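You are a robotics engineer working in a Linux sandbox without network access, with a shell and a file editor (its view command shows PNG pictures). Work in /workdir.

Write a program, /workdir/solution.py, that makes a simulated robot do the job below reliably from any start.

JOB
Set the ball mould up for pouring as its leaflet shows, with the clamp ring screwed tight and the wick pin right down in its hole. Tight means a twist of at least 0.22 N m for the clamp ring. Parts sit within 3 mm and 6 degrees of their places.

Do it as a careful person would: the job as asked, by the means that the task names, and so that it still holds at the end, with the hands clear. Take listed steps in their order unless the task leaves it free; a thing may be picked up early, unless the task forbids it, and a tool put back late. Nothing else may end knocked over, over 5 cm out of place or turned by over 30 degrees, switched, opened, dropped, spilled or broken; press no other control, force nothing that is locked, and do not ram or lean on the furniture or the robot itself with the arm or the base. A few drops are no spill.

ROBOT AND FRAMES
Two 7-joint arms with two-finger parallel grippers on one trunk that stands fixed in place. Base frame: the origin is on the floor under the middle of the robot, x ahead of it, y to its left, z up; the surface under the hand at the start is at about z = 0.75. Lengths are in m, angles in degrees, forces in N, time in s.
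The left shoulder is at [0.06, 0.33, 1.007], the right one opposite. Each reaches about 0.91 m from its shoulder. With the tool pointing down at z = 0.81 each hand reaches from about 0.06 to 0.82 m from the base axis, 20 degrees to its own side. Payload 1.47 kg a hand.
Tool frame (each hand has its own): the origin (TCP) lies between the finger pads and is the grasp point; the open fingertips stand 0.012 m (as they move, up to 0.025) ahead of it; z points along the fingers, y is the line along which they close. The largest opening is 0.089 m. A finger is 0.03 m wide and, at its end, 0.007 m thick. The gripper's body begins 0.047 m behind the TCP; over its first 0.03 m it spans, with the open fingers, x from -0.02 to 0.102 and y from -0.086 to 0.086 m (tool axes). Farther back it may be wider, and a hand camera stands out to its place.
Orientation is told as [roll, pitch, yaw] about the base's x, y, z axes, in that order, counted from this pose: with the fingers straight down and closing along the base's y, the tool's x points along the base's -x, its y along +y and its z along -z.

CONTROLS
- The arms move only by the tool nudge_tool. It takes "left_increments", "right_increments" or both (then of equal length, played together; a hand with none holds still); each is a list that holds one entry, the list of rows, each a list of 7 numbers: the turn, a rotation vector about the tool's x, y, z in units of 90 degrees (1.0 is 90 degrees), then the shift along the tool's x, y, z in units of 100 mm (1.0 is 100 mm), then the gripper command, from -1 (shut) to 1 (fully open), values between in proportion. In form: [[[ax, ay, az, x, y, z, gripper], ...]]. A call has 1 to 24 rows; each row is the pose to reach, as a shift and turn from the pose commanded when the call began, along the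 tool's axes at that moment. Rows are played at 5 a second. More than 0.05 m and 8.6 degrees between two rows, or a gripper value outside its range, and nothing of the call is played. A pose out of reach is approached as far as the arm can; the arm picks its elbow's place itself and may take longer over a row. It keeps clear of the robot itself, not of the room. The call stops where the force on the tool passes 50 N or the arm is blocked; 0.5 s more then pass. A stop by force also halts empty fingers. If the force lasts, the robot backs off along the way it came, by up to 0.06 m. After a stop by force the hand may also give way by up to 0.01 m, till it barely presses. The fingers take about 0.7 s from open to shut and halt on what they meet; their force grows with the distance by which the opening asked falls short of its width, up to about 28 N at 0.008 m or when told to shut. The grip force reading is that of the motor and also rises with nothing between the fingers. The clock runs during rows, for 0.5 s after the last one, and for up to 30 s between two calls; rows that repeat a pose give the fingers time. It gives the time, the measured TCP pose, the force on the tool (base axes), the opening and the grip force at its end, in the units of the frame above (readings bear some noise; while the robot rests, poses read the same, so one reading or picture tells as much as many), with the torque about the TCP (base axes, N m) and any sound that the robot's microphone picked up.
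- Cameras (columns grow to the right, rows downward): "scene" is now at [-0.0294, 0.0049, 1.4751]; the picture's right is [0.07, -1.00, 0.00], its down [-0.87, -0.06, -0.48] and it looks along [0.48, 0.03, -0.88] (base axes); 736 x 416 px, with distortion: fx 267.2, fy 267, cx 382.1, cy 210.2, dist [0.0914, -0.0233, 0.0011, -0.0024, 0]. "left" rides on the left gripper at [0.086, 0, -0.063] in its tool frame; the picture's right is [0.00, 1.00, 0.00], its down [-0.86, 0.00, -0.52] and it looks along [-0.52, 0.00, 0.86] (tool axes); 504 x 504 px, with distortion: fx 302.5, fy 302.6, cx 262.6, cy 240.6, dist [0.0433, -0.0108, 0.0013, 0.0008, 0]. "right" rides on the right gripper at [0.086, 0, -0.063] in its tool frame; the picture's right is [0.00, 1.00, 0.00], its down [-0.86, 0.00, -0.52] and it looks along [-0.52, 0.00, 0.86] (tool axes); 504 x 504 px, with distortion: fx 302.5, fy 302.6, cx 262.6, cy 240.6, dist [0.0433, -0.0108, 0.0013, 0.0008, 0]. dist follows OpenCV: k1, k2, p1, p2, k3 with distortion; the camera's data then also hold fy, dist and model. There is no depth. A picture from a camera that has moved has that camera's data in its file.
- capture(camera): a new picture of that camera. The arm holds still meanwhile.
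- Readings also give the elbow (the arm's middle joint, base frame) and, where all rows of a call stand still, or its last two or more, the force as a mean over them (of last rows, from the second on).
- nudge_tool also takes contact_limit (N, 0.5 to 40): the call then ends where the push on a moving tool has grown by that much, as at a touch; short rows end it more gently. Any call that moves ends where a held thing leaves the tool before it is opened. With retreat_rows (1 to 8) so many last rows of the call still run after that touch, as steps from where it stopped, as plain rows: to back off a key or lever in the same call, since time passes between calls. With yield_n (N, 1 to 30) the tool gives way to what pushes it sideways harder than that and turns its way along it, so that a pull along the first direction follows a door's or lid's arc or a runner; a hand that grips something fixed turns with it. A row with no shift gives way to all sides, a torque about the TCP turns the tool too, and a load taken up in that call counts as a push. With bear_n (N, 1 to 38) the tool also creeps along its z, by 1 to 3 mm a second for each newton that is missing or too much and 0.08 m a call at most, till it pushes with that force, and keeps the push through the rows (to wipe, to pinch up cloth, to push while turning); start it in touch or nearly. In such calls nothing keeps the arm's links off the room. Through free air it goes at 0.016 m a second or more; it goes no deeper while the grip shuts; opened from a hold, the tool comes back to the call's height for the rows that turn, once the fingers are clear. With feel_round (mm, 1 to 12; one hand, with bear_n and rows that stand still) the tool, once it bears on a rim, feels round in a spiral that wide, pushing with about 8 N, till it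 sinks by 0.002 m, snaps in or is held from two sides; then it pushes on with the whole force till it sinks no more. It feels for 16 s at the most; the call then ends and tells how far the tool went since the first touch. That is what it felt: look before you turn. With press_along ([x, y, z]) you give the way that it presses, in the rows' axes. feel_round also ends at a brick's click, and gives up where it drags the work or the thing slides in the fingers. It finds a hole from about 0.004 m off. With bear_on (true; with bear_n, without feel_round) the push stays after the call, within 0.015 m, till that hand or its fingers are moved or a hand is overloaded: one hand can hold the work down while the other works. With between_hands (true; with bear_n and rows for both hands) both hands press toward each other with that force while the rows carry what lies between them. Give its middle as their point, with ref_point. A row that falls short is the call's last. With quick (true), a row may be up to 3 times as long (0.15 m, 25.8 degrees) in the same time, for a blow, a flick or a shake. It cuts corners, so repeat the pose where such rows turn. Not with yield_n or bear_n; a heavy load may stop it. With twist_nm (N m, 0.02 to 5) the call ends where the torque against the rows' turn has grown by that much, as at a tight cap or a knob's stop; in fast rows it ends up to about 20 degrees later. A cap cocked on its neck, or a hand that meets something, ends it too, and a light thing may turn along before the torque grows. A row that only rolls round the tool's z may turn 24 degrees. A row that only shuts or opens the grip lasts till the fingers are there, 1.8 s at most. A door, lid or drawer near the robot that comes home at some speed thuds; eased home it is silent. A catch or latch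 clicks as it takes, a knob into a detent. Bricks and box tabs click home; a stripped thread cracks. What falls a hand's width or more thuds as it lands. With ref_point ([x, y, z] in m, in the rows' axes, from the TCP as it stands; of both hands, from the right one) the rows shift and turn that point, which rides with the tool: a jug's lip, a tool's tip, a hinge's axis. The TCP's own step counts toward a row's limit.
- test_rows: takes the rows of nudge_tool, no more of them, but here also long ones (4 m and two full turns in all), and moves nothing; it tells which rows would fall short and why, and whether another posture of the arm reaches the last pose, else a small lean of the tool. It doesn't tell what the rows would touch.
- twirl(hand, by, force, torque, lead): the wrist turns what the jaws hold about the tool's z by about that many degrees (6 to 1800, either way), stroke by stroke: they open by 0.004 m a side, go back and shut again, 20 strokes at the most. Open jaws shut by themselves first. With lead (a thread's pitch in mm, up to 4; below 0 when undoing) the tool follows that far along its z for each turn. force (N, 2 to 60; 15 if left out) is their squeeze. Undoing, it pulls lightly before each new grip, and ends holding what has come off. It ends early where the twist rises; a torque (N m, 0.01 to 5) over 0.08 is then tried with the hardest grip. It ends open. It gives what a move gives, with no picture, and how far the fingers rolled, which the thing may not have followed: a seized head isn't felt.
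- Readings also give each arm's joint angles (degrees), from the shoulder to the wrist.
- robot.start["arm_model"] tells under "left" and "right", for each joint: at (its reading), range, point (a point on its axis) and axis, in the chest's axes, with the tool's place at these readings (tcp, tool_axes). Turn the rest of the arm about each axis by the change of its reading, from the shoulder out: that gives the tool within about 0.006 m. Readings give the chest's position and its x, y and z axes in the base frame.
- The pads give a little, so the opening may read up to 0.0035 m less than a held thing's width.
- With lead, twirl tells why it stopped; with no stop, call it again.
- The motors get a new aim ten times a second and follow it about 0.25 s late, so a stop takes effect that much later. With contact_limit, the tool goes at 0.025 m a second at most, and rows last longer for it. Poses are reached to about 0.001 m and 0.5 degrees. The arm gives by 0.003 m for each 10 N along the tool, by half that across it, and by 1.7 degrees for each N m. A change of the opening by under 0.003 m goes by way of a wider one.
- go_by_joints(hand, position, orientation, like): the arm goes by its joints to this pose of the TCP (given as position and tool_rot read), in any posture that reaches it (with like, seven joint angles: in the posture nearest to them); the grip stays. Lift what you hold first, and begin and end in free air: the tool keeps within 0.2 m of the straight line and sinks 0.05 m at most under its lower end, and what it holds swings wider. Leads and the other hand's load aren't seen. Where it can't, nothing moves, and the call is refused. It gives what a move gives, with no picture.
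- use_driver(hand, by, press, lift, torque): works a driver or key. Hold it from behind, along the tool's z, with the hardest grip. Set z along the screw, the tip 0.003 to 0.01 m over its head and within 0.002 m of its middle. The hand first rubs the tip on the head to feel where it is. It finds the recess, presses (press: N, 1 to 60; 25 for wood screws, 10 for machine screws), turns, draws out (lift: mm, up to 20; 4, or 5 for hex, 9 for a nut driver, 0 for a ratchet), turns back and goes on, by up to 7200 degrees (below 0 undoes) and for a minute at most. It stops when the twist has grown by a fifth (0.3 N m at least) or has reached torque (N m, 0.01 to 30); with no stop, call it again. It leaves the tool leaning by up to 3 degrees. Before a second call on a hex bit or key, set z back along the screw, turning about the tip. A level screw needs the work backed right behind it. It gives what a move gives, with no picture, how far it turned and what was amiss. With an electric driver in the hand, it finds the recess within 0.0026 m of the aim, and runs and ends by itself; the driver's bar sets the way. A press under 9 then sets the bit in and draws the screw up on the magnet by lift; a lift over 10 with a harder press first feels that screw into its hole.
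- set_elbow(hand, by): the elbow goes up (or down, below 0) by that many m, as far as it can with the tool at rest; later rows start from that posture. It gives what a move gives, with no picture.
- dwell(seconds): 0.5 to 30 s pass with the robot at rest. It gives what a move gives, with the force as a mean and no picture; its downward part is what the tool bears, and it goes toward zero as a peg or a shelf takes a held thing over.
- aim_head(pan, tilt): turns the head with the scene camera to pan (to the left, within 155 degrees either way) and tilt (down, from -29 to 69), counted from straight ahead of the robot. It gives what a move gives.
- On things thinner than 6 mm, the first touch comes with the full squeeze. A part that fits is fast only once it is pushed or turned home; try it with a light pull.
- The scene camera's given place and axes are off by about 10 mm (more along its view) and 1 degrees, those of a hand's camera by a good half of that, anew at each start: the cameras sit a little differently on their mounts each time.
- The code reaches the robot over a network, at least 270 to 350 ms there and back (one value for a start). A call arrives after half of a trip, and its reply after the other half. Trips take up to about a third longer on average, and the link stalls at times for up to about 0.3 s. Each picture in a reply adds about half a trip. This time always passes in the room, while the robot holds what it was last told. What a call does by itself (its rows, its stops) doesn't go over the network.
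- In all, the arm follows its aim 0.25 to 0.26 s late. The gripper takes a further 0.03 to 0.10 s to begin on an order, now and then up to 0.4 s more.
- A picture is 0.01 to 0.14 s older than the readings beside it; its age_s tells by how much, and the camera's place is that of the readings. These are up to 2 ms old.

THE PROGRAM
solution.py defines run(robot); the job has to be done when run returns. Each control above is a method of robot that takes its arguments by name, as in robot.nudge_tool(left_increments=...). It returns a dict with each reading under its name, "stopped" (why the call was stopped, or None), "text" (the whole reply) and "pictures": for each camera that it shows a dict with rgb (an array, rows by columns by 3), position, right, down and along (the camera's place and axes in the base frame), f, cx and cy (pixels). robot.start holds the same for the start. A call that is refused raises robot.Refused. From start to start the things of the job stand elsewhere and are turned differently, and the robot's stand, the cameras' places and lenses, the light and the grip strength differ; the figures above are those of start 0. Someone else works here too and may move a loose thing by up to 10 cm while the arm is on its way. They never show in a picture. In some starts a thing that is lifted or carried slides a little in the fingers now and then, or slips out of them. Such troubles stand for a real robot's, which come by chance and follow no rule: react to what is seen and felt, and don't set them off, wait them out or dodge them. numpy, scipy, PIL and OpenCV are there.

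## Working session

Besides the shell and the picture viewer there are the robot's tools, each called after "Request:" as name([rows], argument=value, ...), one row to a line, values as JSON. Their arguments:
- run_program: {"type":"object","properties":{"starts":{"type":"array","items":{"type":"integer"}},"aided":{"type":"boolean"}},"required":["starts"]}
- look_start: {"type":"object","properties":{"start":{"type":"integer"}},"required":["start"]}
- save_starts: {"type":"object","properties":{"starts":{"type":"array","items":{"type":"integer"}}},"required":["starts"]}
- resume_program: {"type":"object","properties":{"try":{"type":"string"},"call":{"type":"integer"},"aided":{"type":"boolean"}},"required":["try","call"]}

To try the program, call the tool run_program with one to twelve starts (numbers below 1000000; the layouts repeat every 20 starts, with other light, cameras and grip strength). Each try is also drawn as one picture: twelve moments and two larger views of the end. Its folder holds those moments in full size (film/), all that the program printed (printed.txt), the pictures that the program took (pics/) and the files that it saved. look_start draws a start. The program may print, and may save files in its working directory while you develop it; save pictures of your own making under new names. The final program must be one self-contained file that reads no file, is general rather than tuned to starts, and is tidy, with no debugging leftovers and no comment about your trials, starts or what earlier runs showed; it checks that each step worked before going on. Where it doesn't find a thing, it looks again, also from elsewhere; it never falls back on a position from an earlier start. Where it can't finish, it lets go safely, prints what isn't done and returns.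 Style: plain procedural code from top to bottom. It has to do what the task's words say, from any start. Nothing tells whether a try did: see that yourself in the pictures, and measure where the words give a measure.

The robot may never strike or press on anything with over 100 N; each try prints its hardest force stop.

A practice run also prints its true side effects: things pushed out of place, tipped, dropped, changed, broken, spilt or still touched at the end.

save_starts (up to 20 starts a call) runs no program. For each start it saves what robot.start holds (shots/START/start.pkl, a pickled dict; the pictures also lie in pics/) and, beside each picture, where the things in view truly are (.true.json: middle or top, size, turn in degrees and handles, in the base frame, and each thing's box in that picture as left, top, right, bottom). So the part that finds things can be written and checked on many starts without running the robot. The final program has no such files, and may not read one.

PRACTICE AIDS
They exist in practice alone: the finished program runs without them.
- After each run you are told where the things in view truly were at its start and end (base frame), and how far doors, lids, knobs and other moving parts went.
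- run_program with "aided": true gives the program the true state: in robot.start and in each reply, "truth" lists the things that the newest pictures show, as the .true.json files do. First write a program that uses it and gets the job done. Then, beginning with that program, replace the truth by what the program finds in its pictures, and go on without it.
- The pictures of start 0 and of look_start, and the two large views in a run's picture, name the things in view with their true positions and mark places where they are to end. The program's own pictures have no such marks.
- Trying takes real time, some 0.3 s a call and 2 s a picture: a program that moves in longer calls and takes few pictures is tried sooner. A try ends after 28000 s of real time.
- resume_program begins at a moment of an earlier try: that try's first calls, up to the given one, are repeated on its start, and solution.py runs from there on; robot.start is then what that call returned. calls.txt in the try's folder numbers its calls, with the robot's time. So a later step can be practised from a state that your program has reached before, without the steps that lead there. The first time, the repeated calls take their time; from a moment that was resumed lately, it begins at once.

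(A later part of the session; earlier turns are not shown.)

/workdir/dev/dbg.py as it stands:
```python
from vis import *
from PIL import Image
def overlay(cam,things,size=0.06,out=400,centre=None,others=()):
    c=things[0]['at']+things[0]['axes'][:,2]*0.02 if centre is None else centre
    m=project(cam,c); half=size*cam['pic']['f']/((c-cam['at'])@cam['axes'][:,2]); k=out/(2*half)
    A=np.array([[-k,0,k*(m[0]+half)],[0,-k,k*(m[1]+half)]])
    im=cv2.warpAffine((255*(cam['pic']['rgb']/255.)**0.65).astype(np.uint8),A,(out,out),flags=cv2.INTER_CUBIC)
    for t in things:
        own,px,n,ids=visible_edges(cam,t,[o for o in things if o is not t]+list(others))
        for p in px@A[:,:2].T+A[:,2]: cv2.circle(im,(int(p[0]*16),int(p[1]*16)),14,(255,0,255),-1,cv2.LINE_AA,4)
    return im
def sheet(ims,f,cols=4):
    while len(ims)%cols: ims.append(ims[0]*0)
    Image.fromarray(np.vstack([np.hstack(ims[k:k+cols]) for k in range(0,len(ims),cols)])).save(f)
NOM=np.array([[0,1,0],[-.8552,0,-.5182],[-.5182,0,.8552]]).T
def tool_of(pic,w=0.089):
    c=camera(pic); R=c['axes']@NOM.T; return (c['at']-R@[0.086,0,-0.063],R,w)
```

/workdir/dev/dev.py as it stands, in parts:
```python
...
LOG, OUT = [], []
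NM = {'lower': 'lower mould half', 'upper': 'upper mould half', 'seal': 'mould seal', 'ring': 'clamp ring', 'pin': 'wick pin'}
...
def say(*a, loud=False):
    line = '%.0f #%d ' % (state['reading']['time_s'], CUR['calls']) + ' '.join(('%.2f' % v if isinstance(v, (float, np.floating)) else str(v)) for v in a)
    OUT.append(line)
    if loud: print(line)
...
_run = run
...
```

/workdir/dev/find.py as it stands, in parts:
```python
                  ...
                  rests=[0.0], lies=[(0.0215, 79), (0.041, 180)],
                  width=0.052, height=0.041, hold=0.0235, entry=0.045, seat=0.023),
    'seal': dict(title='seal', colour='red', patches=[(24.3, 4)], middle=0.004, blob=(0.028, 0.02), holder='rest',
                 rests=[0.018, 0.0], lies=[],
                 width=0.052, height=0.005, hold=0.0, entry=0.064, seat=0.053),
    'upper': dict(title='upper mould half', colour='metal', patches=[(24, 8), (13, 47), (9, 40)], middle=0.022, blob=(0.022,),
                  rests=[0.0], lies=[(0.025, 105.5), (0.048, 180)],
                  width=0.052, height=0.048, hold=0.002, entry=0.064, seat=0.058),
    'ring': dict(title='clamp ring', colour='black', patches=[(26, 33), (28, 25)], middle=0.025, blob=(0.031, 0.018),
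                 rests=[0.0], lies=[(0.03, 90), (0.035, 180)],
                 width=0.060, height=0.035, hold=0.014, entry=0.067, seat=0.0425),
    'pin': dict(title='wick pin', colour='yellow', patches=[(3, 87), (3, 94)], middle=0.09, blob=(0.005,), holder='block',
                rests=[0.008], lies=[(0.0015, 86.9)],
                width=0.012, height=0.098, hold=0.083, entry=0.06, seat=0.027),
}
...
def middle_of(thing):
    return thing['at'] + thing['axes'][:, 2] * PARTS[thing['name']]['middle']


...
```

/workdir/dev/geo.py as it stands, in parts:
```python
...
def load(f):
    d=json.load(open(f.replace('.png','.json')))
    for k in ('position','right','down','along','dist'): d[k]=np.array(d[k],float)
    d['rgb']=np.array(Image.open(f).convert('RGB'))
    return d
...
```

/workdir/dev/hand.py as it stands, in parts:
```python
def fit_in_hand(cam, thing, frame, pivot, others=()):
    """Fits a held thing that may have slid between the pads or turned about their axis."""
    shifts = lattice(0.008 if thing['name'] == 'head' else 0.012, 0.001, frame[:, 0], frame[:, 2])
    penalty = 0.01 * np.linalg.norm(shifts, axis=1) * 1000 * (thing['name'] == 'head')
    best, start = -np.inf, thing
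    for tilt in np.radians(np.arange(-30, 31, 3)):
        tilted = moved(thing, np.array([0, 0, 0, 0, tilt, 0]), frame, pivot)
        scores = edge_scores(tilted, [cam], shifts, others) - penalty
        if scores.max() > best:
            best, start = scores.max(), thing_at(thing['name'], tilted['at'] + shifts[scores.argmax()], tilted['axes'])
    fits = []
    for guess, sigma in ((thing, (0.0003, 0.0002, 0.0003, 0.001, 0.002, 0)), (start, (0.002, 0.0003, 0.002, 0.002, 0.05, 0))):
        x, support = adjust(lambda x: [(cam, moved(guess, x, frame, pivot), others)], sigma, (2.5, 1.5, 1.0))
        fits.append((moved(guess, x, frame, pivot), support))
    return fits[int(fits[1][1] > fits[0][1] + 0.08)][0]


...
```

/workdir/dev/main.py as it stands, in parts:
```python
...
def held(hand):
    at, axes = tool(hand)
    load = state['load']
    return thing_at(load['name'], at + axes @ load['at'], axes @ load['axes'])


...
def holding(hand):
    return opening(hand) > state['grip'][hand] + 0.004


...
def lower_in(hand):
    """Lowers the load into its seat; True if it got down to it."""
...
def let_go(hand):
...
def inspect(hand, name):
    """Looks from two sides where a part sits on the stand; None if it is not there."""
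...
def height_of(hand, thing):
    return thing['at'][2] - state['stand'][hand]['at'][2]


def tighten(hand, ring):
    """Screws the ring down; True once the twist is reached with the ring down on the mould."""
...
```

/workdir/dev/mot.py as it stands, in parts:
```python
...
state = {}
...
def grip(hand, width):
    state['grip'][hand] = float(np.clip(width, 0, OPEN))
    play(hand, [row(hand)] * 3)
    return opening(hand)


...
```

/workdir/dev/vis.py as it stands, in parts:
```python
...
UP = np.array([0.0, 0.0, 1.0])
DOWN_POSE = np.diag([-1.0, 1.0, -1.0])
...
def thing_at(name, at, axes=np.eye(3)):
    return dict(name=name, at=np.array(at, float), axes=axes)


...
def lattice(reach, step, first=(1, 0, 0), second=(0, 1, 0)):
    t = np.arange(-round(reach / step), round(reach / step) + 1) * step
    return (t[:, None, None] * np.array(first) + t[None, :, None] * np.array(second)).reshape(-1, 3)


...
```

```bash
cd /workdir/dev; cat main.py dev.py; cat mk.sh
```

```text
ORDER = ('lower', 'seal', 'upper', 'ring', 'pin')
SURVEY_VIEWS = ((-0.17, 0.13, 17), (-0.03, 0.13, 5))
CALIBRATION_VIEWS = ((20, -20, -0.08, 0.0, 0.91), (-40, 10, -0.02, -0.04, 0.90), (-40, -15, 0.0, 0.08, 0.90),
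                     (95, 0, -0.07, 0.03, 0.90), (95, -20, 0.01, -0.05, 0.91))
TORQUE = 0.3


def view_from(hand, at, axes):
    travel(hand, within_reach(hand, at, axes), axes)
    return look(hand)


def view_down(hand, x, y, z, pitch, yaw=0):
    axes = facing(yaw, pitch)
    return view_from(hand, np.array([x, y, z]) - axes @ CAMERA_AT, axes)


def find_stand():
    for pan, tilt in ((0, 56), (25, 50), (-25, 50), (0, 68), (0, 40)):
        call('aim_head', pan=pan, tilt=tilt)
        cam = camera(state['robot'].capture(camera='scene')['pictures']['scene'])
        state['middle'] = spot_stand(cam)
        if state['middle'] is not None:
            state['leaflets'] = find_leaflets([cam], state['middle'])
            return
    raise RuntimeError('the blue stand was not found')


def calibrate_hand(hand):
    """Finds how the hand's camera sits, and where this arm sees the stand. Returns the views taken."""
    take_turn(hand)
    side, (x, y, _) = SIDE[hand], state['middle']
    pics = [view_down(hand, x + dx, y + dy * side, 1.10, pitch)['pic'] for dx, dy, pitch in SURVEY_VIEWS]
    for shift in (0.0, 0.02):
        close = [view_from(hand, [x + dx - shift, y + dy * side, z + shift], facing(yaw * side, pitch))['pic']
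                 for yaw, pitch, dx, dy, z in CALIBRATION_VIEWS]
        pics += close
        found = calibrate(close, state['middle'])
        if found and found[2] > 0.5:
            state['mount'][hand], state['stand'][hand], _ = found
            state['middle'] = np.array([*found[1]['at'][:2], TABLE])
            return [camera(pic, state['mount'][hand]) for pic in pics]
    return []


def survey():
    for hand in SIDE:
        park(hand)
    find_stand()
    cams = [cam for hand in SIDE for cam in calibrate_hand(hand)]
    if not cams:
        raise RuntimeError('the stand could not be measured')
    middle = state['middle']
    state['leaflets'] = find_leaflets(cams, middle) or state['leaflets']
    for name in ORDER:
        thing, merit = find_part(name, cams, middle, [middle], state['leaflets'])
        if merit > SURE:
            state['parts'][name] = thing
    known = [thing_at('stand', middle), *state['parts'].values()]
    state['clutter'] = find_clutter(cams, middle, state['leaflets'], known)


def nearer_hands(at):
    return sorted(state['stand'], key=lambda hand: np.linalg.norm(at - SHOULDER[hand]) + 0.1 * (hand in state['parked']))


def search(name):
    """Looks for a part: round where it was last seen, then over the whole working area."""
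    middle, last = state['middle'], state['last'].get(name)
    rounds = [] if last is None else [(nearer_hands(last)[0], last, 1.03, ((-0.08, 0.06), (-0.08, -0.06), (0.0, 0.0)))]
    for hand in nearer_hands(middle if last is None else last):
        rounds.append((hand, middle + [0, 0.12 * SIDE[hand], 0], 1.07, ((-0.25, -0.1), (-0.25, 0.12), (-0.05, 0.12), (-0.05, -0.1))))
    taken = [middle] + [thing['at'] for other, thing in state['parts'].items() if other != name]
    for hand, around, z, offsets in rounds:
        take_turn(hand)
        cams = [view_down(hand, around[0] + dx, around[1] + dy, z, 12) for dx, dy in offsets]
        for lying in (False, True):
            thing, merit = find_part(name, cams, around, taken, state['leaflets'], lying)
            if merit > SURE:
                state['parts'][name] = thing
                return
    raise RuntimeError(f"the {PARTS[name]['title']} was not found")


def forget(name):
    thing = state['parts'].pop(name)
    state['last'][name] = middle_of(thing)
    state['holders'] += holder(thing)


def grasp_point(thing, axes):
    part = PARTS[thing['name']]
    tips = thing['at'] + thing['axes'][:, 2] * part['hold']
    tips[2] = max(tips[2], TABLE + 0.0015) + 0.015 * abs(axes[2, 0])
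    return tips - axes[:, 2] * tip_ahead(part['width'])


def stack_top():
    return max([0.045] + [thing['at'][2] - TABLE + PARTS[thing['name']]['height'] for thing in state['fitted']])


def best_yaw(hand, place, pose_at, boxes, points, headroom):
    """The cost and the tool pose at the yaw that leaves the most room and reach."""
    options = []
    for yaw, cost in yaws(hand, place):
        at, axes = pose_at(yaw)
        options.append((cost + crowding(at, axes, boxes, points) + strain(hand, at + UP * headroom, axes), axes))
    return min(options, key=lambda option: option[0])


def choose_grasp(thing):
    name = thing['name']
    part = PARTS[name]
    seated = thing_at(name, state['middle'] + UP * part['seat'])
    boxes = hand_boxes(part['width'] + SPARE)
    sites = ((thing, obstacles([name]), 0.07), (seated, obstacles([name, 'stand']), stack_top() + 0.015 - part['seat']))
    options = []
    for hand in state['stand']:
        for pitch in (0, -12, -24):
            (first, axes), (second, _) = (
                best_yaw(hand, site['at'], lambda yaw: (grasp_point(site, facing(yaw, pitch)), facing(yaw, pitch)), boxes, points, room)
                for site, points, room in sites)
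            options.append((first + second - pitch / 4 + 0.3 * (hand in state['parked']), hand, axes))
    return min(options, key=lambda option: option[0])[1:]


def held(hand):
    at, axes = tool(hand)
    load = state['load']
    return thing_at(load['name'], at + axes @ load['at'], axes @ load['axes'])


def note_load(hand, thing):
    at, axes = tool(hand)
    state['load'] = thing_at(thing['name'], (thing['at'] - at) @ axes, axes.T @ thing['axes'])


def holding(hand):
    return opening(hand) > state['grip'][hand] + 0.004


def upright_pose(foot, axes):
    """The tool pose near these axes that stands the load upright with its foot at this place."""
    load = state['load']
    axes = Rot.align_vectors([UP], [axes @ load['axes'][:, 2]])[0].as_matrix() @ axes
    return foot - axes @ load['at'], axes


def pick(hand, name, axes):
    """Comes down on the part, looking at each stage whether it is still there, and grips it."""
    thing, part = state['parts'][name], PARTS[name]
    above = part['height'] - part['hold'] + 0.01
    there = travel(hand, within_reach(hand, grasp_point(thing, axes) + UP * (above + 0.05), axes), axes)
    grip(hand, part['width'] + SPARE)
    for height, within in ((above, 0.002), (0.0, 0.002), (0.0, 0.0006)):
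        if there:
            thing, support = settle(thing, [look(hand)], 0.009)
            there = support > 0.25 and move(hand, grasp_point(thing, axes) + UP * height, axes, 0.02, within, contact_limit=5)
    if there and abs(grip(hand, part['width'] - 0.012) - part['width'] + 0.001) < 0.004:
        thing['at'] -= axes[:, 1] * ((middle_of(thing) - tool(hand)[0]) @ axes[:, 1])
        note_load(hand, thing)
        return True
    grip(hand, part['width'] + SPARE)
    rise(hand, above + 0.03)
    grip(hand, OPEN)
    return False


def lift(hand):
    thing = held(hand)
    below = 0.034 if thing['name'] == 'pin' else 0.0
    if np.linalg.norm(thing['at'][:2] - state['middle'][:2]) < 0.04:
        below = stack_top()
    rise(hand, max(TABLE + below - thing['at'][2], 0.005) + 0.01, step=0.01)


def see_load(hand):
    """The load where a new picture shows it."""
    cam = look(hand)
    thing, frame = held(hand), tool(hand)[1]
    if thing['name'] != 'pin':
        return fit_in_hand(cam, thing, frame, PARTS[thing['name']]['hold'] + 0.004)
    head = fit_in_hand(cam, dict(thing, name='head'), frame, PARTS['pin']['middle'])
    return aim_pin(cam, dict(head, name='pin'), frame)


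def pin_in_funnel(hand):
    """True if the head stands upright and the shaft does not show in front of the funnel."""
    cam = look(hand)
    thing, frame = held(hand), tool(hand)[1]
    head = fit_in_hand(cam, dict(thing, name='head'), frame, PARTS['pin']['middle'])
    pin = aim_pin(cam, dict(head, name='pin'), frame)
    return head['axes'][2, 2] > math.cos(math.radians(14)) and (pin['at'] - thing['at']) @ frame[:, 0] < 0.008


def plain_spot(hover, axes):
    """A place beside the stand where the camera sees the pin's tip against the bare table."""
    ahead, side = unit(-axes[:, 0] * [1, 1, 0]), axes[:, 1]
    points = obstacles()[:, :2]
    spots = [hover + ahead * a + side * s for a in (0.015, -0.02, -0.06) for s in (0.055, -0.055, 0.08, -0.08)]

    def room(spot):
        return min(np.linalg.norm(points - (spot + ahead * a)[:2], axis=1).min() for a in (0.04, 0.06, 0.08, 0.1))

    return max(spots, key=lambda spot: min(room(spot), 0.025) - 0.1 * np.linalg.norm(spot - hover))


def hover_over(hand):
    """Brings the load upright over the stand, minding how it sits in the fingers. Returns the tool's axes."""
    name, stand = state['load']['name'], state['stand'][hand]['at']
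    seat, hover = stand + UP * PARTS[name]['seat'], stand + UP * (stack_top() + 0.012)
    for _ in range(3):
        _, axes = best_yaw(hand, stand, lambda yaw: upright_pose(seat, facing(yaw)), hand_boxes(opening(hand) + SPARE),
                           obstacles(['stand']), hover[2] - seat[2])
        travel(hand, *upright_pose(plain_spot(hover, axes) if name == 'pin' else hover, axes), 0.025)
        if not holding(hand):
            return None
        thing, expected = see_load(hand), held(hand)
        note_load(hand, thing)
        if np.linalg.norm(thing['at'] - expected['at']) < 0.004 and thing['axes'][:, 2] @ expected['axes'][:, 2] > 0.998:
            break
    move(hand, *upright_pose(hover, axes), 0.02, 0.001 if name == 'pin' else None)
    return axes


def lower_in(hand):
    """Lowers the load into its seat; True if it got down to it."""
    name, stand = state['load']['name'], state['stand'][hand]['at']
    part = PARTS[name]
    for attempt in range(4):
        axes = hover_over(hand)
        if not holding(hand):
            return False
        entered = move(hand, *upright_pose(stand + UP * (part['entry'] + 0.003), axes), 0.005, 0.0005, contact_limit=5)
        if entered and (name != 'pin' or pin_in_funnel(hand)):
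            move(hand, *upright_pose(stand + UP * (part['seat'] - 0.006), axes), 0.004, contact_limit=5)
            if holding(hand) and attempt and held(hand)['at'][2] - stand[2] > part['seat'] + 0.002:
                play(hand, [row(hand)] * 4, bear_n=8, feel_round=3, press_along=[float(v) for v in -tool(hand)[1][2]])
            if holding(hand) and held(hand)['at'][2] - stand[2] < part['seat'] + 0.002:
                return True
        if not holding(hand):
            return False
        lift(hand)
    return False


def let_go(hand):
    part = PARTS[state['load']['name']]
    top = held(hand)['at'][2] + part['height']
    grip(hand, part['width'] + 0.016)
    state['load'] = None
    rise(hand, max(top, TABLE + stack_top()) + 0.04 - tool(hand)[0][2], step=0.015)
    grip(hand, OPEN)


def inspect(hand, name):
    """Looks from two sides where a part sits on the stand; None if it is not there."""
    stand, part = state['stand'][hand], PARTS[name]
    cams = [view_from(hand, stand['at'] + UP * 0.175 + facing(yaw)[:, 0] * 0.02, facing(yaw))
            for yaw, _ in yaws(hand, stand['at'])[2:12:9]]
    others = [stand] + [dict(thing, at=thing['at'] - state['middle'] + stand['at']) for thing in state['fitted']]
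    guess = thing_at('head' if name == 'pin' else name, stand['at'] + UP * part['seat'])
    shifts = lattice(0.009 if name == 'pin' else 0.003, 0.001)
    shifts = (shifts + np.arange(-0.008, 0.0241, 0.001)[:, None, None] * UP).reshape(-1, 3)
    guess['at'] += shifts[edge_scores(guess, cams, shifts, others).argmax()]
    x, support = adjust(lambda x: [(cam, moved(guess, x, pivot=part['middle']), others) for cam in cams],
                        (0.001, 0.001, 0.002, 0.03, 0.03, 0), (2.5, 1.5, 1.0))
    thing = dict(moved(guess, x, pivot=part['middle']), name=name)
    thing['support'] = support
    return thing if support * coloured(thing, cams) > 0.35 else None


def height_of(hand, thing):
    return thing['at'][2] - state['stand'][hand]['at'][2]


def tighten(hand, ring):
    """Screws the ring down; True once the twist is reached with the ring down on the mould."""
    stand, gap = state['stand'][hand]['at'], PARTS['ring']['width'] + 0.016
    for _ in range(4):
        axes = facing(yaws(hand, stand)[5][0])
        at = grasp_point(thing_at('ring', stand + UP * (height_of(hand, ring) + 0.002)), axes)
        travel(hand, at + UP * 0.06, axes)
        grip(hand, gap)
        stopped = None
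        if move(hand, at, axes, 0.02, 0.0005, contact_limit=5):
            for _ in range(2):
                stopped = stopped or call('twirl', hand=hand, by=1440, force=20, torque=TORQUE, lead=2)['stopped']
        grip(hand, gap)
        rise(hand, 0.92 - tool(hand)[0][2], step=0.015)
        unwind(hand)
        grip(hand, OPEN)
        ring = inspect(hand, 'ring') or ring
        if 'torque' in (stopped or '') and height_of(hand, ring) < 0.038:
            return True
    return False


def fit(name):
    part = PARTS[name]
    for _ in range(10):
        if name not in state['parts']:
            search(name)
        hand, axes = choose_grasp(state['parts'][name])
        take_turn(hand)
        picked = pick(hand, name, axes)
        forget(name)
        if not picked:
            continue
        lift(hand)
        if holding(hand) and lower_in(hand):
            let_go(hand)
            thing = inspect(hand, name)
            state['last'][name] = state['middle']
            if thing and height_of(hand, thing) < part['seat'] + 0.0025 and thing['axes'][2, 2] > math.cos(math.radians(6)):
                if name == 'ring' and not tighten(hand, thing):
                    raise RuntimeError('the clamp ring did not come tight')
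                state['fitted'].append(thing_at(name, state['middle'] + UP * part['seat']))
                return
            if thing:
                state['parts'][name] = thing
        elif holding(hand):
            raise RuntimeError(f"the {part['title']} does not go in")
        else:
            state['last'][name] = middle_of(held(hand))
            state['load'] = None
            look(hand)
            rise(hand, 0.06)
            grip(hand, OPEN)
    raise RuntimeError(f"the {part['title']} could not be fitted")


def run(robot):
    state.update(robot=robot, reading=robot.start, grip={hand: OPEN for hand in SIDE}, parked=set(),
                 mount={hand: np.zeros(6) for hand in SIDE}, offset={hand: np.zeros(3) for hand in SIDE},
                 offsets={hand: [] for hand in SIDE}, middle=np.array([0.0, 0.0, 0.0]), stand={}, leaflets=[],
                 clutter=np.zeros((0, 3)), parts={}, last={}, holders=[], fitted=[], load=None)
    try:
        survey()
        for name in ORDER:
            fit(name)
    except (RuntimeError, robot.Refused) as trouble:
        print('Not finished:', trouble)
    for hand in SIDE:
        park(hand)


# ---- dev layer
import pickle, time, sys, traceback
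np.set_printoptions(suppress=True, linewidth=170, precision=1)
LOG, OUT = [], []
NM = {'lower': 'lower mould half', 'upper': 'upper mould half', 'seal': 'mould seal', 'ring': 'clamp ring', 'pin': 'wick pin'}
CUR = {'name': None, 'calls': 0}
def say(*a, loud=False):
    line = '%.0f #%d ' % (state['reading']['time_s'], CUR['calls']) + ' '.join(('%.2f' % v if isinstance(v, (float, np.floating)) else str(v)) for v in a)
    OUT.append(line)
    if loud: print(line)
def tru(name):
    for t in (LOG[-1].get('truth') or []) if LOG else []:
        if t['name'] == NM.get(name): return 'TRUE %s %s tilt %s' % (np.array(t['centre']) * 1e3, t['foot_top_z'], t['tilt'])
    return ''
def ctr(t):
    return '%s c%s tilt %.1f' % (t['name'], (t['at'] + t['axes'][:, 2] * PARTS[t['name']]['height'] / 2) * 1e3, np.degrees(np.arccos(min(1, t['axes'][2, 2]))))
class Proxy:
    def __init__(self, robot): self._r = robot; self.start = robot.start; self.Refused = robot.Refused
    def __getattr__(self, k):
        f = getattr(self._r, k)
        def g(**a):
            CUR['calls'] += 1
            r = f(**a)
            if k == 'capture':
                cam = a['camera']; p = r['pictures'][cam]
                LOG.append(dict(tag='%s %s' % (CUR['name'], sys._getframe(3 if cam != 'scene' else 1).f_code.co_name), hand=cam, pic=p, things=[], truth=r.get('truth'), load=state['load'], t=state['reading']['time_s'],
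                                reading={k: v for k, v in state['reading'].items() if k not in ('pictures', 'truth', 'text')}))
            elif k == 'twirl' or 'feel_round' in a or r.get('stopped'):
                h = a.get('hand') or ('left' if 'left_increments' in a else 'right')
                say('  ', k, 'feel' * ('feel_round' in a), h, np.array(r[h + '_position']) * 1e3, r[h + '_tool_rot'], 'F', r[h + '_contact_force'], 'T', r[h + '_wrist_torque'], 'w', r[h + '_gripper_width'] * 1e3, r[h + '_grasp_force'], '|', str(r['stopped'])[:150].split('; the commanded')[0],
                    [(k, v) for k, v in r.items() if not any(s in k for s in ('left', 'right', 'chest', 'head', 'text', 'time_s', 'stopped', 'truth', 'pictures'))])
            else:
                extra = [(k, v) for k, v in r.items() if not any(s in k for s in ('left', 'right', 'chest', 'head', 'text', 'time_s', 'stopped', 'truth', 'pictures'))]
                if extra: say('   extra', extra)
            return r
        return g
def wrap(name, after=None, before=None):
    f = globals()[name]
    def g(*a, **k):
        b = before(*a, **k) if before else None
        r = f(*a, **k)
        if after: after(r, b, *a, **k)
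        return r
    globals()[name] = g
def a_look(r, b, hand):
    LOG[-1]['mount'] = state['mount'][hand]
    if state['load']: LOG[-1]['things'] = [held(hand)]; say('  look held', ctr(held(hand)), 'w', opening(hand) * 1e3, state['reading'][hand + '_grasp_force'], tru(state['load']['name']))
def a_settle(r, b, thing, cams, reach):
    if sys._getframe(2).f_code.co_name != 'find_part':
        LOG[-1]['things'] = [r[0]]; say('  settle', ctr(r[0]), r[1], tru(thing['name']))
def a_check(r, b, hand):
    say('  check', *[x for t, s in r for x in (ctr(t), s)])
def b_fit(name): CUR['name'] = name; say('FIT', name)
wrap('look', a_look); wrap('settle', a_settle); wrap('see_load', lambda r, b, h: (LOG[-1].update(things=[r]), say('  see', ctr(r), 'moved', np.linalg.norm(r['at'] - held(h)['at']) * 1e3, loud=np.linalg.norm(r['at'] - held(h)['at']) > 0.004 or r['axes'][:, 2] @ held(h)['axes'][:, 2] < 0.998)))
wrap('fit', lambda r, b, name: say('  done', tru(name)), b_fit)
wrap('find_part', lambda r, b, name, *a, **k: say('  find', r[0] and ctr(r[0]), r[1], tru(name)))
wrap('find_leaflets', lambda r, b, *a: say('  leaflets', [(l['at'][:2] * 1e3, round(math.degrees(math.atan2(l['axes'][1, 0], l['axes'][0, 0]))), round(float(l['merit']), 2)) for l in r]))
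wrap('calibrate', lambda r, b, *a: say('  cal', r and (r[0] * 1e3, r[1]['at'] * 1e3, round(r[2], 2))))
wrap('choose_grasp', lambda r, b, t: say('  grasp', r[0], *[Rot.from_matrix(a @ DOWN_POSE).as_euler('xyz', degrees=True) for a in r[1:]]))
wrap('pick', lambda r, b, h, n, a: r or say('PICK FAILED', n, loud=True))
wrap('inspect', lambda r, b, h, n: (LOG[-1].update(things=[r] if r else []), say('  inspect', *((ctr(r), 'h', height_of(h, r) * 1e3, r['support']) if r else ('NONE',)), tru(n), loud=not r)))
wrap('pin_in_funnel', lambda r, b, h: say('  in funnel', r, loud=not r))
wrap('lower_in', lambda r, b, h: r or say('LOWER_IN FAILED', state['load']['name'], opening(h) * 1e3, loud=True))
wrap('search', None, lambda n: say('SEARCH', n, loud=True))
_run = run
def run(robot):
    try:
        _run(Proxy(robot))
    except Exception:
        traceback.print_exc(file=sys.stdout)
    finally:
        for L in LOG: L['pic'] = {k: v for k, v in L['pic'].items() if k not in ('slopes', 'colours')}
        pickle.dump(dict(log=LOG, state={k: v for k, v in state.items() if k not in ('robot', 'reading')}), open('log.pkl', 'wb'))
        open('trace.txt', 'w').write('\n'.join(OUT) + '\n')
cd /workdir/dev; cat vis.py find.py hand.py mot.py plan.py main.py dev.py > ../solution.py; python3 -c "import ast;ast.parse(open('../solution.py').read())"; python3 -m pyflakes ../solution.py 2>/dev/null | head
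```

```bash
cd /workdir; ls runs; cut -c1-230 runs/010_start2/trace.txt | head -70
```

```text
002_start0
003_start0
005_start0
005_start1
005_start6
005_start9
006_start1
007_start0
008_start0
009_start1
009_start10
009_start4
009_start6
010_start2
010_start3
010_start5
010_start7
010_start8
010_start9
6 #4   leaflets [(array([649.4,  22.1]), 4, 0.72), (array([839.6, 359.3]), 88, 0.36)]
31 #18   cal (array([ 2.5,  3.6,  1.9, -4.5,  1. ,  1.1]), array([460.5,   9.4, 750.2]), 0.74)
63 #35   cal (array([ 6.3,  3.8, -3.5, -5.3,  5.6,  1.5]), array([459.7,  11. , 750.2]), 0.79)
63 #35   leaflets [(array([614.8,  27.3]), 6, 0.75), (array([591.7, 431. ]), 0, 0.24)]
63 #35   find lower c[528.  171.8 770.5] tilt 0.0 0.74 TRUE [528. 172. 770.] [0.75, 0.791] tilt 0
63 #35   find seal c[412.8 148.9 770.5] tilt 0.0 0.54 TRUE [413. 149. 770.] [0.768, 0.773] tilt 0
63 #35   find upper c[354.   58.8 774. ] tilt 0.0 0.60 TRUE [354.  58. 774.] [0.75, 0.798] tilt 0
63 #35   find ring c[ 260.4 -146.3  767.5] tilt 0.0 0.77 TRUE [ 260. -146.  767.] [0.75, 0.785] tilt 0
63 #35   find pin c[ 386.6 -111.   807. ] tilt 1.2 0.77 TRUE [ 387. -112.  807.] [0.758, 0.856] tilt 1
63 #35 FIT lower
63 #35   grasp right [ 0.  0. 17.]
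95 #38   settle lower c[527.2 172.8 770.5] tilt 0.0 0.79 TRUE [528. 172. 770.] [0.75, 0.791] tilt 0
99 #40   settle lower c[527.5 173.1 770.5] tilt 0.0 0.84 TRUE [528. 172. 770.] [0.75, 0.791] tilt 0
102 #42   settle lower c[527.5 172.9 770.5] tilt 0.0 0.78 TRUE [528. 172. 770.] [0.75, 0.791] tilt 0
114 #48 LOWER_IN FAILED lower 42.40
118 #51 SEARCH lower
124 #57   find lower c[616.3 184.4 770.5] tilt 0.0 0.27 TRUE [356.  15. 774.] [0.739, 0.81] tilt 79
124 #57   find lower c[ 651.3 -153.4  775.2] tilt 79.0 0.35 TRUE [356.  15. 774.] [0.739, 0.81] tilt 79
143 #65   find lower c[603.1 202.2 770.5] tilt 0.0 0.28 TRUE [356.  15. 774.] [0.739, 0.81] tilt 79
143 #65   find lower c[354.6  16.2 775.2] tilt 79.0 0.65 TRUE [356.  15. 774.] [0.739, 0.81] tilt 79
143 #65   grasp right [  0.    0.  -90.4]
156 #68   settle lower c[355.4  16.4 775.2] tilt 79.0 0.74 TRUE [356.  15. 774.] [0.739, 0.81] tilt 79
160 #70   settle lower c[355.4  16.5 775.2] tilt 79.0 0.65 TRUE [356.  15. 774.] [0.739, 0.81] tilt 79
163 #72   settle lower c[355.7  16.6 775.2] tilt 79.0 0.48 TRUE [356.  15. 774.] [0.739, 0.81] tilt 79
172 #77 PICK FAILED lower
172 #77 SEARCH lower
180 #83   find lower c[606.3 156.4 770.5] tilt 0.0 0.25 TRUE [354.  15. 774.] [0.739, 0.81] tilt 79
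180 #83   find lower c[353.9  16.1 775.2] tilt 79.0 0.68 TRUE [354.  15. 774.] [0.739, 0.81] tilt 79
180 #83   grasp left [ 0.   0.  75.8]
197 #87   settle lower c[354.5  14.  775.2] tilt 79.0 0.75 TRUE [354.  15. 774.] [0.739, 0.81] tilt 79
200 #89   settle lower c[354.7  14.1 775.2] tilt 79.0 0.74 TRUE [354.  15. 774.] [0.739, 0.81] tilt 79
204 #92   settle lower c[354.8  13.8 775.2] tilt 79.0 0.74 TRUE [354.  15. 774.] [0.739, 0.81] tilt 79
215 #97   look held lower c[461.    8.8 828.5] tilt 0.3 w 49.00 23.40 TRUE [456.   6. 829.] [0.804, 0.854] tilt 9
215 #97   see lower c[461.1   8.5 828.7] tilt 0.3 moved 0.41
223 #103    nudge_tool  left [463.5  33.3 824.4] [67.5, 61.1, 144.1] F [-0.8, -0.5, -0.1] T [0.01, -0.02, 0.03] w 49.00 23.20 | stopped in row 3 (left hand): the force on the tool changed by as much as was asked []
229 #106   look held lower c[459.4   9.3 828.6] tilt 0.2 w 49.00 23.90 TRUE [454.   7. 829.] [0.803, 0.854] tilt 10
229 #106   see lower c[459.4   9.1 828.8] tilt 0.2 moved 0.23
237 #112    nudge_tool  left [463.   33.7 824.2] [67.7, 61.4, 144.7] F [-0.1, 0.7, 0.7] T [0.03, -0.01, -0.01] w 49.00 23.60 | stopped in row 3 (left hand): the force on the tool changed by as much as was asked []
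238 #113    nudge_tool feel left [462.1  37.1 823.4] [68.1, 61.5, 141.6] F [-2.2, -1.5, 5.3] T [-0.11, -0.09, -0.07] w 47.40 23.80 | None []
260 #116   look held lower c[461.1   9.5 828.2] tilt 0.3 w 47.00 24.60 TRUE [456.   3. 829.] [0.801, 0.857] tilt 13
260 #116   see lower c[456.   -3.7 823.1] tilt 23.8 moved 22.37
265 #118   look held lower c[459.2  10.1 827.3] tilt 0.1 w 47.00 24.20 TRUE [460.  14. 835.] [0.804, 0.866] tilt 18
265 #118   see lower c[459.1  10.3 827.3] tilt 0.1 moved 0.20
273 #124    nudge_tool  left [468.6  35.9 832. ] [38.8, 44.7, 117.6] F [-0.3, -0.7, -0.8] T [-0.04, 0.01, 0.02] w 47.00 24.50 | stopped in row 6 (left hand): the force on the tool changed by as much as was asked []
275 #125    nudge_tool feel left [471.   41.7 823.8] [39.4, 45.6, 119.7] F [0.0, 0.5, 0.1] T [-0.03, 0.01, -0.04] w 40.40 3.10 | stopped in row 4 (left hand): it sank and bears again, or is held from two sides []
282 #125 LOWER_IN FAILED lower 40.40
282 #127    nudge_tool  left [473.   40.7 843.3] [38.9, 46.2, 119.7] F [0.2, -0.1, 1.2] T [0.02, -0.02, -0.07] w 40.00 0.00 | stopped in row 2 (left hand): the held thing left the tool []
286 #128 SEARCH lower
294 #134   find lower c[616.3 195.8 770.5] tilt 0.0 0.25 TRUE [462.   5. 807.] [0.775, 0.84] tilt 29
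294 #134   find lower c[ 652.6 -154.9  775.2] tilt 79.0 0.34 TRUE [462.   5. 807.] [0.775, 0.84] tilt 29
316 #142   find lower c[473.3  -6.9 770.5] tilt 0.0 0.32 TRUE [462.   5. 807.] [0.775, 0.84] tilt 29
316 #142   find lower c[476.8  -8.  770.5] tilt 180.0 0.33 TRUE [462.   5. 807.] [0.775, 0.84] tilt 29
344 #151   find lower c[603.8 203.1 770.5] tilt 0.0 0.30 TRUE [462.   5. 807.] [0.775, 0.84] tilt 29
344 #151   find lower c[613.6 223.  775.2] tilt 79.0 0.47 TRUE [462.   5. 807.] [0.775, 0.84] tilt 29
344 #151   grasp left [0.  0.  7.5]
360 #155   settle lower c[613.8 216.3 775.2] tilt 79.0 0.17 TRUE [462.   5. 807.] [0.775, 0.84] tilt 29
365 #158 PICK FAILED lower
365 #158 SEARCH lower
372 #164   find lower c[633.7  -3.5 770.5] tilt 0.0 0.20 TRUE [462.   5. 807.] [0.775, 0.84] tilt 29
372 #164   find lower c[728.8 387.5 775.2] tilt 79.0 0.44 TRUE [462.   5. 807.] [0.775, 0.84] tilt 29
372 #164   grasp left [  0.  -12.  143.2]
389 #167   settle lower c[719.8 378.5 775.2] tilt 79.0 0.00 TRUE [462.   5. 807.] [0.775, 0.84] tilt 29
394 #170 PICK FAILED lower
394 #170 SEARCH lower
404 #176   find lower c[612.3 549.  770.5] tilt 0.0 0.19 TRUE [462.   5. 807.] [0.775, 0.84] tilt 29
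404 #176   find lower c[578.1 484.  775.2] tilt 79.0 0.26 TRUE [462.   5. 807.] [0.775, 0.84] tilt 29
433 #184   find lower c[477.4  -7.5 770.5] tilt 0.0 0.26 TRUE [462.   5. 807.] [0.775, 0.84] tilt 29
433 #184   find lower c[477.2  -8.  770.5] tilt 180.0 0.32 TRUE [462.   5. 807.] [0.775, 0.84] tilt 29
459 #193   find lower c[603.6 202.5 770.5] tilt 0.0 0.28 TRUE [462.   5. 807.] [0.775, 0.84] tilt 29
459 #193   find lower c[613.8 222.4 775.2] tilt 79.0 0.54 TRUE [462.   5. 807.] [0.775, 0.84] tilt 29
```

```bash
cd /workdir; cut -c1-230 runs/010_start9/trace.txt | head -50; cat dev/show.py; ls shots | head -30
```

```text
6 #4   leaflets [(array([559.4, 130. ]), -4, 0.72), (array([598.6, 497.6]), 0, 0.21)]
30 #18   cal (array([-5.9,  1.5,  0.5,  7.7, -0.2, -6.8]), array([461.1,   9.7, 750.2]), 0.81)
61 #35   cal (array([ 2.7, -0.6,  9.8, -1.1,  7. ,  0.8]), array([459.7,  10.4, 750.5]), 0.76)
61 #35   leaflets [(array([556.5, 119.1]), -4, 0.7)]
61 #35   find lower c[351.6 -23.2 770.5] tilt 0.0 0.61 TRUE [351. -23. 770.] [0.75, 0.791] tilt 0
61 #35   find seal c[342.3  93.8 770.5] tilt 0.0 0.61 TRUE [341.  94. 770.] [0.768, 0.773] tilt 0
61 #35   find upper c[ 576.2 -166.4  774. ] tilt 0.0 0.74 TRUE [ 576. -166.  774.] [0.75, 0.798] tilt 0
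61 #35   find ring c[ 303.  -171.3  767.5] tilt 0.0 0.78 TRUE [ 304. -171.  767.] [0.75, 0.785] tilt 0
61 #35   find pin c[ 480.9 -116.   807. ] tilt 0.6 0.70 TRUE [ 482. -116.  807.] [0.758, 0.856] tilt 1
61 #35 FIT lower
61 #35   grasp right [ 0.   0.  16.5]
91 #38   settle lower c[350.6 -22.5 770.5] tilt 0.0 0.72 TRUE [351. -23. 770.] [0.75, 0.791] tilt 0
94 #40   settle lower c[350.8 -22.  770.5] tilt 0.0 0.68 TRUE [351. -23. 770.] [0.75, 0.791] tilt 0
97 #42   settle lower c[350.7 -22.4 770.5] tilt 0.0 0.67 TRUE [351. -23. 770.] [0.75, 0.791] tilt 0
109 #50   look held lower c[460.2   9.8 829.3] tilt 0.4 w 50.30 21.40 TRUE [460.   9. 830.] [0.809, 0.85] tilt 0
109 #50   see lower c[459.7   9.9 830.2] tilt 0.4 moved 1.00
116 #56    nudge_tool  right [461.1   9.7 818.3] [0.0, 0.4, 10.4] F [0.2, 1.7, 1.0] T [0.02, 0.06, 0.02] w 50.30 21.60 | stopped in row 8 (right hand): the force on the tool changed by as much as was asked []
130 #63   inspect lower c[459.7   9.9 794. ] tilt 0.4 h 23.02 0.76 TRUE [460.  10. 794.] [0.773, 0.814] tilt 0
130 #63   done TRUE [460.  10. 794.] [0.773, 0.814] tilt 0
130 #63 FIT seal
130 #63   grasp right [ 0.   0.  26.3]
135 #66   settle seal c[340.9  94.2 770.5] tilt 0.0 0.80 TRUE [341.  94. 770.] [0.768, 0.773] tilt 0
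139 #68   settle seal c[341.   94.5 770.5] tilt 0.0 0.77 TRUE [341.  94. 770.] [0.768, 0.773] tilt 0
141 #70   settle seal c[341.   94.4 770.5] tilt 0.0 0.69 TRUE [341.  94. 770.] [0.768, 0.773] tilt 0
154 #78   look held seal c[459.1  10.7 829.3] tilt 0.2 w 50.40 20.60 TRUE [459.  10. 830.] [0.827, 0.833] tilt 0
154 #78   see seal c[458.7  10.8 830.9] tilt 0.7 moved 1.63
162 #84    nudge_tool  right [463.3  10.8 831.7] [0.1, 0.3, 10.7] F [1.0, -0.3, 3.2] T [-0.1, -0.04, 0.01] w 42.70 6.10 | stopped in row 4 (right hand): the force on the tool changed by as much as was asked []
164 #84 LOWER_IN FAILED seal 42.70
168 #87 SEARCH seal
174 #93   find None 0.00 TRUE [450.   9. 817.] [0.803, 0.831] tilt 22
174 #93   find None 0.00 TRUE [450.   9. 817.] [0.803, 0.831] tilt 22
187 #101   find seal c[199.7 173.1 752.5] tilt 0.0 0.03 TRUE [450.   9. 817.] [0.803, 0.831] tilt 22
187 #101   find None 0.00 TRUE [450.   9. 817.] [0.803, 0.831] tilt 22
205 #110   find seal c[198.9 390.2 752.5] tilt 0.0 0.06 TRUE [450.   9. 817.] [0.803, 0.831] tilt 22
205 #110   find None 0.00 TRUE [450.   9. 817.] [0.803, 0.831] tilt 22
import sys,pickle
from dbg import *
d=pickle.load(open(f'../runs/{sys.argv[1]}/log.pkl','rb'))
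t0,t1=map(float,sys.argv[2].split('-'))
size=int(sys.argv[3]) if len(sys.argv)>3 else 320
full=len(sys.argv)>4
ims=[]
for L in d['log']:
    if t0<=L['t']<=t1 and L['hand']!='scene':
        cam=camera(L['pic'],L['mount'])
        if L['things'] and not full:
            t=L['things'][0]
            im=overlay(cam,L['things'],0.065,size,centre=t['at']+t['axes'][:,2]*(0.05 if t['name']=='pin' else 0.01))
        else:
            im=(255*(L['pic']['rgb']/255.)**0.7).astype(np.uint8)
            for t in L['things']:
                for p in visible_edges(cam,t)[1]: cv2.circle(im,(int(p[0]*16),int(p[1]*16)),10,(255,0,255),-1,cv2.LINE_AA,4)
            im=cv2.resize(im[::-1,::-1],(size,size),interpolation=cv2.INTER_AREA)
        cv2.putText(im,'%d %s'%(L['t'],L['tag']),(2,12),0,0.45,(255,255,0)); ims.append(im)
sheet(ims,'../v/a.png',min(len(ims),1680//size))
0
1
10
11
12
13
14
15
16
17
18
19
2
3
4
5
6
7
8
9
```

View /workdir/start0/pics/000_scene.png

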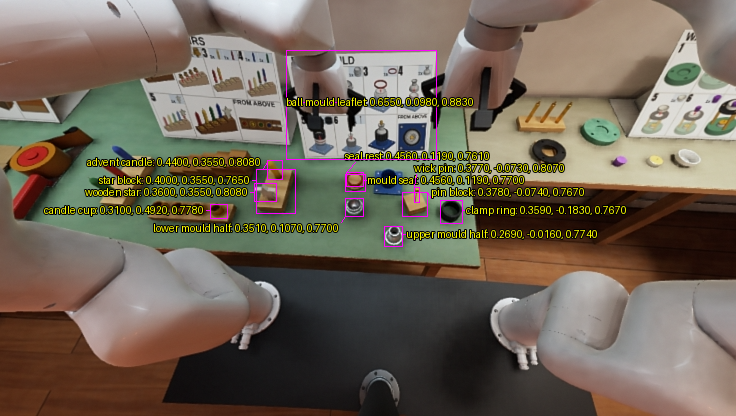

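```bash
cd /workdir/dev; mkdir -p old/v10; cp vis.py find.py hand.py mot.py plan.py main.py dev.py old/v10/
python3 - <<'E'
import re
s=open('find.py').read()
s=s.replace("width=0.052, height=0.041, hold=0.0235, entry=0.045, seat=0.023)","width=0.052, narrow=0.044, height=0.041, hold=0.0235, pivot=0.027, entry=0.045, seat=0.023, drop=0.003)")
s=s.replace("width=0.052, height=0.005, hold=0.0, entry=0.064, seat=0.053)","width=0.052, narrow=0.052, height=0.005, hold=-0.007, pivot=0.0025, entry=0.064, seat=0.053, drop=0.009)")
s=s.replace("width=0.052, height=0.048, hold=0.002, entry=0.064, seat=0.058)","width=0.030, narrow=0.030, height=0.048, hold=0.028, pivot=0.047, entry=0.064, seat=0.058, drop=0.002)")
s=s.replace("width=0.060, height=0.035, hold=0.014, entry=0.067, seat=0.0425)","width=0.060, narrow=0.060, height=0.035, hold=0.014, pivot=0.024, entry=0.067, seat=0.0425, drop=0.002)")
s=s.replace("width=0.012, height=0.098, hold=0.083, entry=0.06, seat=0.027)","width=0.012, narrow=0.012, height=0.098, hold=0.081, pivot=0.09, entry=0.06, seat=0.027, drop=0.01)")
open('find.py','w').write(s)
s=open('hand.py').read()
s=s.replace("""    shifts = lattice(0.008 if thing['name'] == 'head' else 0.012, 0.001, frame[:, 0], frame[:, 2])
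    penalty = 0.01 * np.linalg.norm(shifts, axis=1) * 1000 * (thing['name'] == 'head')
""","""    shifts = lattice(0.012, 0.001, frame[:, 0], frame[:, 2]) - UP * 0.007
    penalty = 0.01 * np.linalg.norm(shifts, axis=1) * 1000 * (thing['name'] == 'head')
""")
open('hand.py','w').write(s)
s=open('main.py').read()
s=s.replace("abs(grip(hand, part['width'] - 0.012) - part['width'] + 0.001)","abs(grip(hand, part['narrow'] - 0.012) - part['width'] + 0.001)")
s=s.replace("PARTS[thing['name']]['hold'] + 0.004)","PARTS[thing['name']]['pivot'])")
s=s.replace("> part['seat'] + 0.002:\n                play","> part['seat'] + part['drop']:\n                play")
s=s.replace("< part['seat'] + 0.002:\n                return True","< part['seat'] + part['drop']:\n                return True")
a=s.index("        if holding(hand) and lower_in(hand):"); b=s.index("    raise RuntimeError(f\"the {part['title']} could not be fitted\")")
s=s[:a]+'''        if holding(hand) and not lower_in(hand) and holding(hand):
            raise RuntimeError(f"the {part['title']} does not go in")
        state['last'][name] = middle_of(held(hand))
        let_go(hand)
        thing = inspect(hand, name)
        if thing and height_of(hand, thing) < part['seat'] + 0.0025 and thing['axes'][2, 2] > math.cos(math.radians(6)):
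            if name == 'ring' and not tighten(hand, thing):
                raise RuntimeError('the clamp ring did not come tight')
            state['fitted'].append(thing_at(name, state['middle'] + UP * part['seat']))
            return
        if thing:
            state['parts'][name] = thing
'''+s[b:]
s=s.replace("    for _ in range(10):\n        if name not in state['parts']:","    for _ in range(4):\n        if name not in state['parts']:")
open('main.py','w').write(s)
s=open('dev.py').read()
s=s.replace("""            if k == 'capture':
""","""            watch(k, a, r)
            if k == 'capture':
""",1)
s=s.replace("class Proxy:","""REL = {}
def watch(k, a, r):
    if not state['load'] or k != 'nudge_tool':
        if not state['load']: REL.clear()
        return
    h = 'left' if 'left_increments' in a else 'right'
    for t in r.get('truth') or []:
        if t['name'] == NM[state['load']['name']]:
            ax = Rot.from_euler('xyz', r[h + '_tool_rot'], degrees=True).as_matrix() @ DOWN_POSE
            rel = (np.array(t['centre']) - r[h + '_position']) @ ax * 1e3
            if 'rel' in REL and (np.linalg.norm(rel - REL['rel']) > 2.5 or abs(t['tilt'] - REL['tilt']) > 3):
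                say('  REL', t['name'], REL['rel'], REL['tilt'], '->', rel, t['tilt'], 'w', r[h + '_gripper_width'] * 1e3, 'at', np.array(r[h + '_position']) * 1e3, sys._getframe(6).f_code.co_name, loud=True)
            REL.update(rel=rel, tilt=t['tilt'])
class Proxy:""")
s=s.replace("    try:\n        _run(Proxy(robot))","""    try:
        r = robot.test_rows(left_increments=[[[0, 0, 0, 0, 0, 0.5, 1], [0, 0.5, 0, -3, 0, 0.5, 1], [0, 0, -0.9, 0, 0, 0, 1], [0, 0, 0, -8, 0, 0, 1]]])
        OUT.append(str({k: v for k, v in r.items() if k not in ('pictures', 'truth')}))
        r = robot.test_rows(left_increments=[[[0, 0, 0, 0, 0, 0.5, 1]]])
        OUT.append(str({k: v for k, v in r.items() if k not in ('pictures', 'truth')}))
        _run(Proxy(robot))""")
open('dev.py','w').write(s)
E
sh mk.sh; python3 -c "
import pickle;d=pickle.load(open('../shots/0/start.pkl','rb'));print(d['arm_model']['left'])"
```

```text
{'at': [39.88, -11.97, -13.29, 120.5, -2.88, 71.18, -152.17], 'range': [[-175.0, 175.0], [-116.0, 118.0], [-175.0, 175.0], [-3.0, 181.0], [-175.0, 175.0], [-95.0, 178.0], [-175.0, 175.0]], 'point': [[0.06, 0.33, 0.0], [0.06, 0.33, 0.0], [0.0134, 0.369, 0.2866], [0.0595, 0.3462, 0.2972], [0.3701, 0.1868, 0.26], [0.3701, 0.1868, 0.26], [0.4374, 0.1513, 0.163]], 'axis': [[0.0, 0.0, -1.0], [0.6412, 0.7674, 0.0], [0.1591, -0.133, -0.9783], [0.4515, 0.891, -0.0477], [-0.8373, 0.4415, 0.3226], [0.4664, 0.8846, 0.0], [0.0001, 0.0, 1.0]], 'slides': [False, False, False, False, False, False, False], 'tcp': [0.4374, 0.1513, 0.0132], 'tool_axes': [[-1.0, -0.0005, 0.0001], [-0.0005, 1.0, 0.0], [-0.0001, 0.0, -1.0]]}
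```

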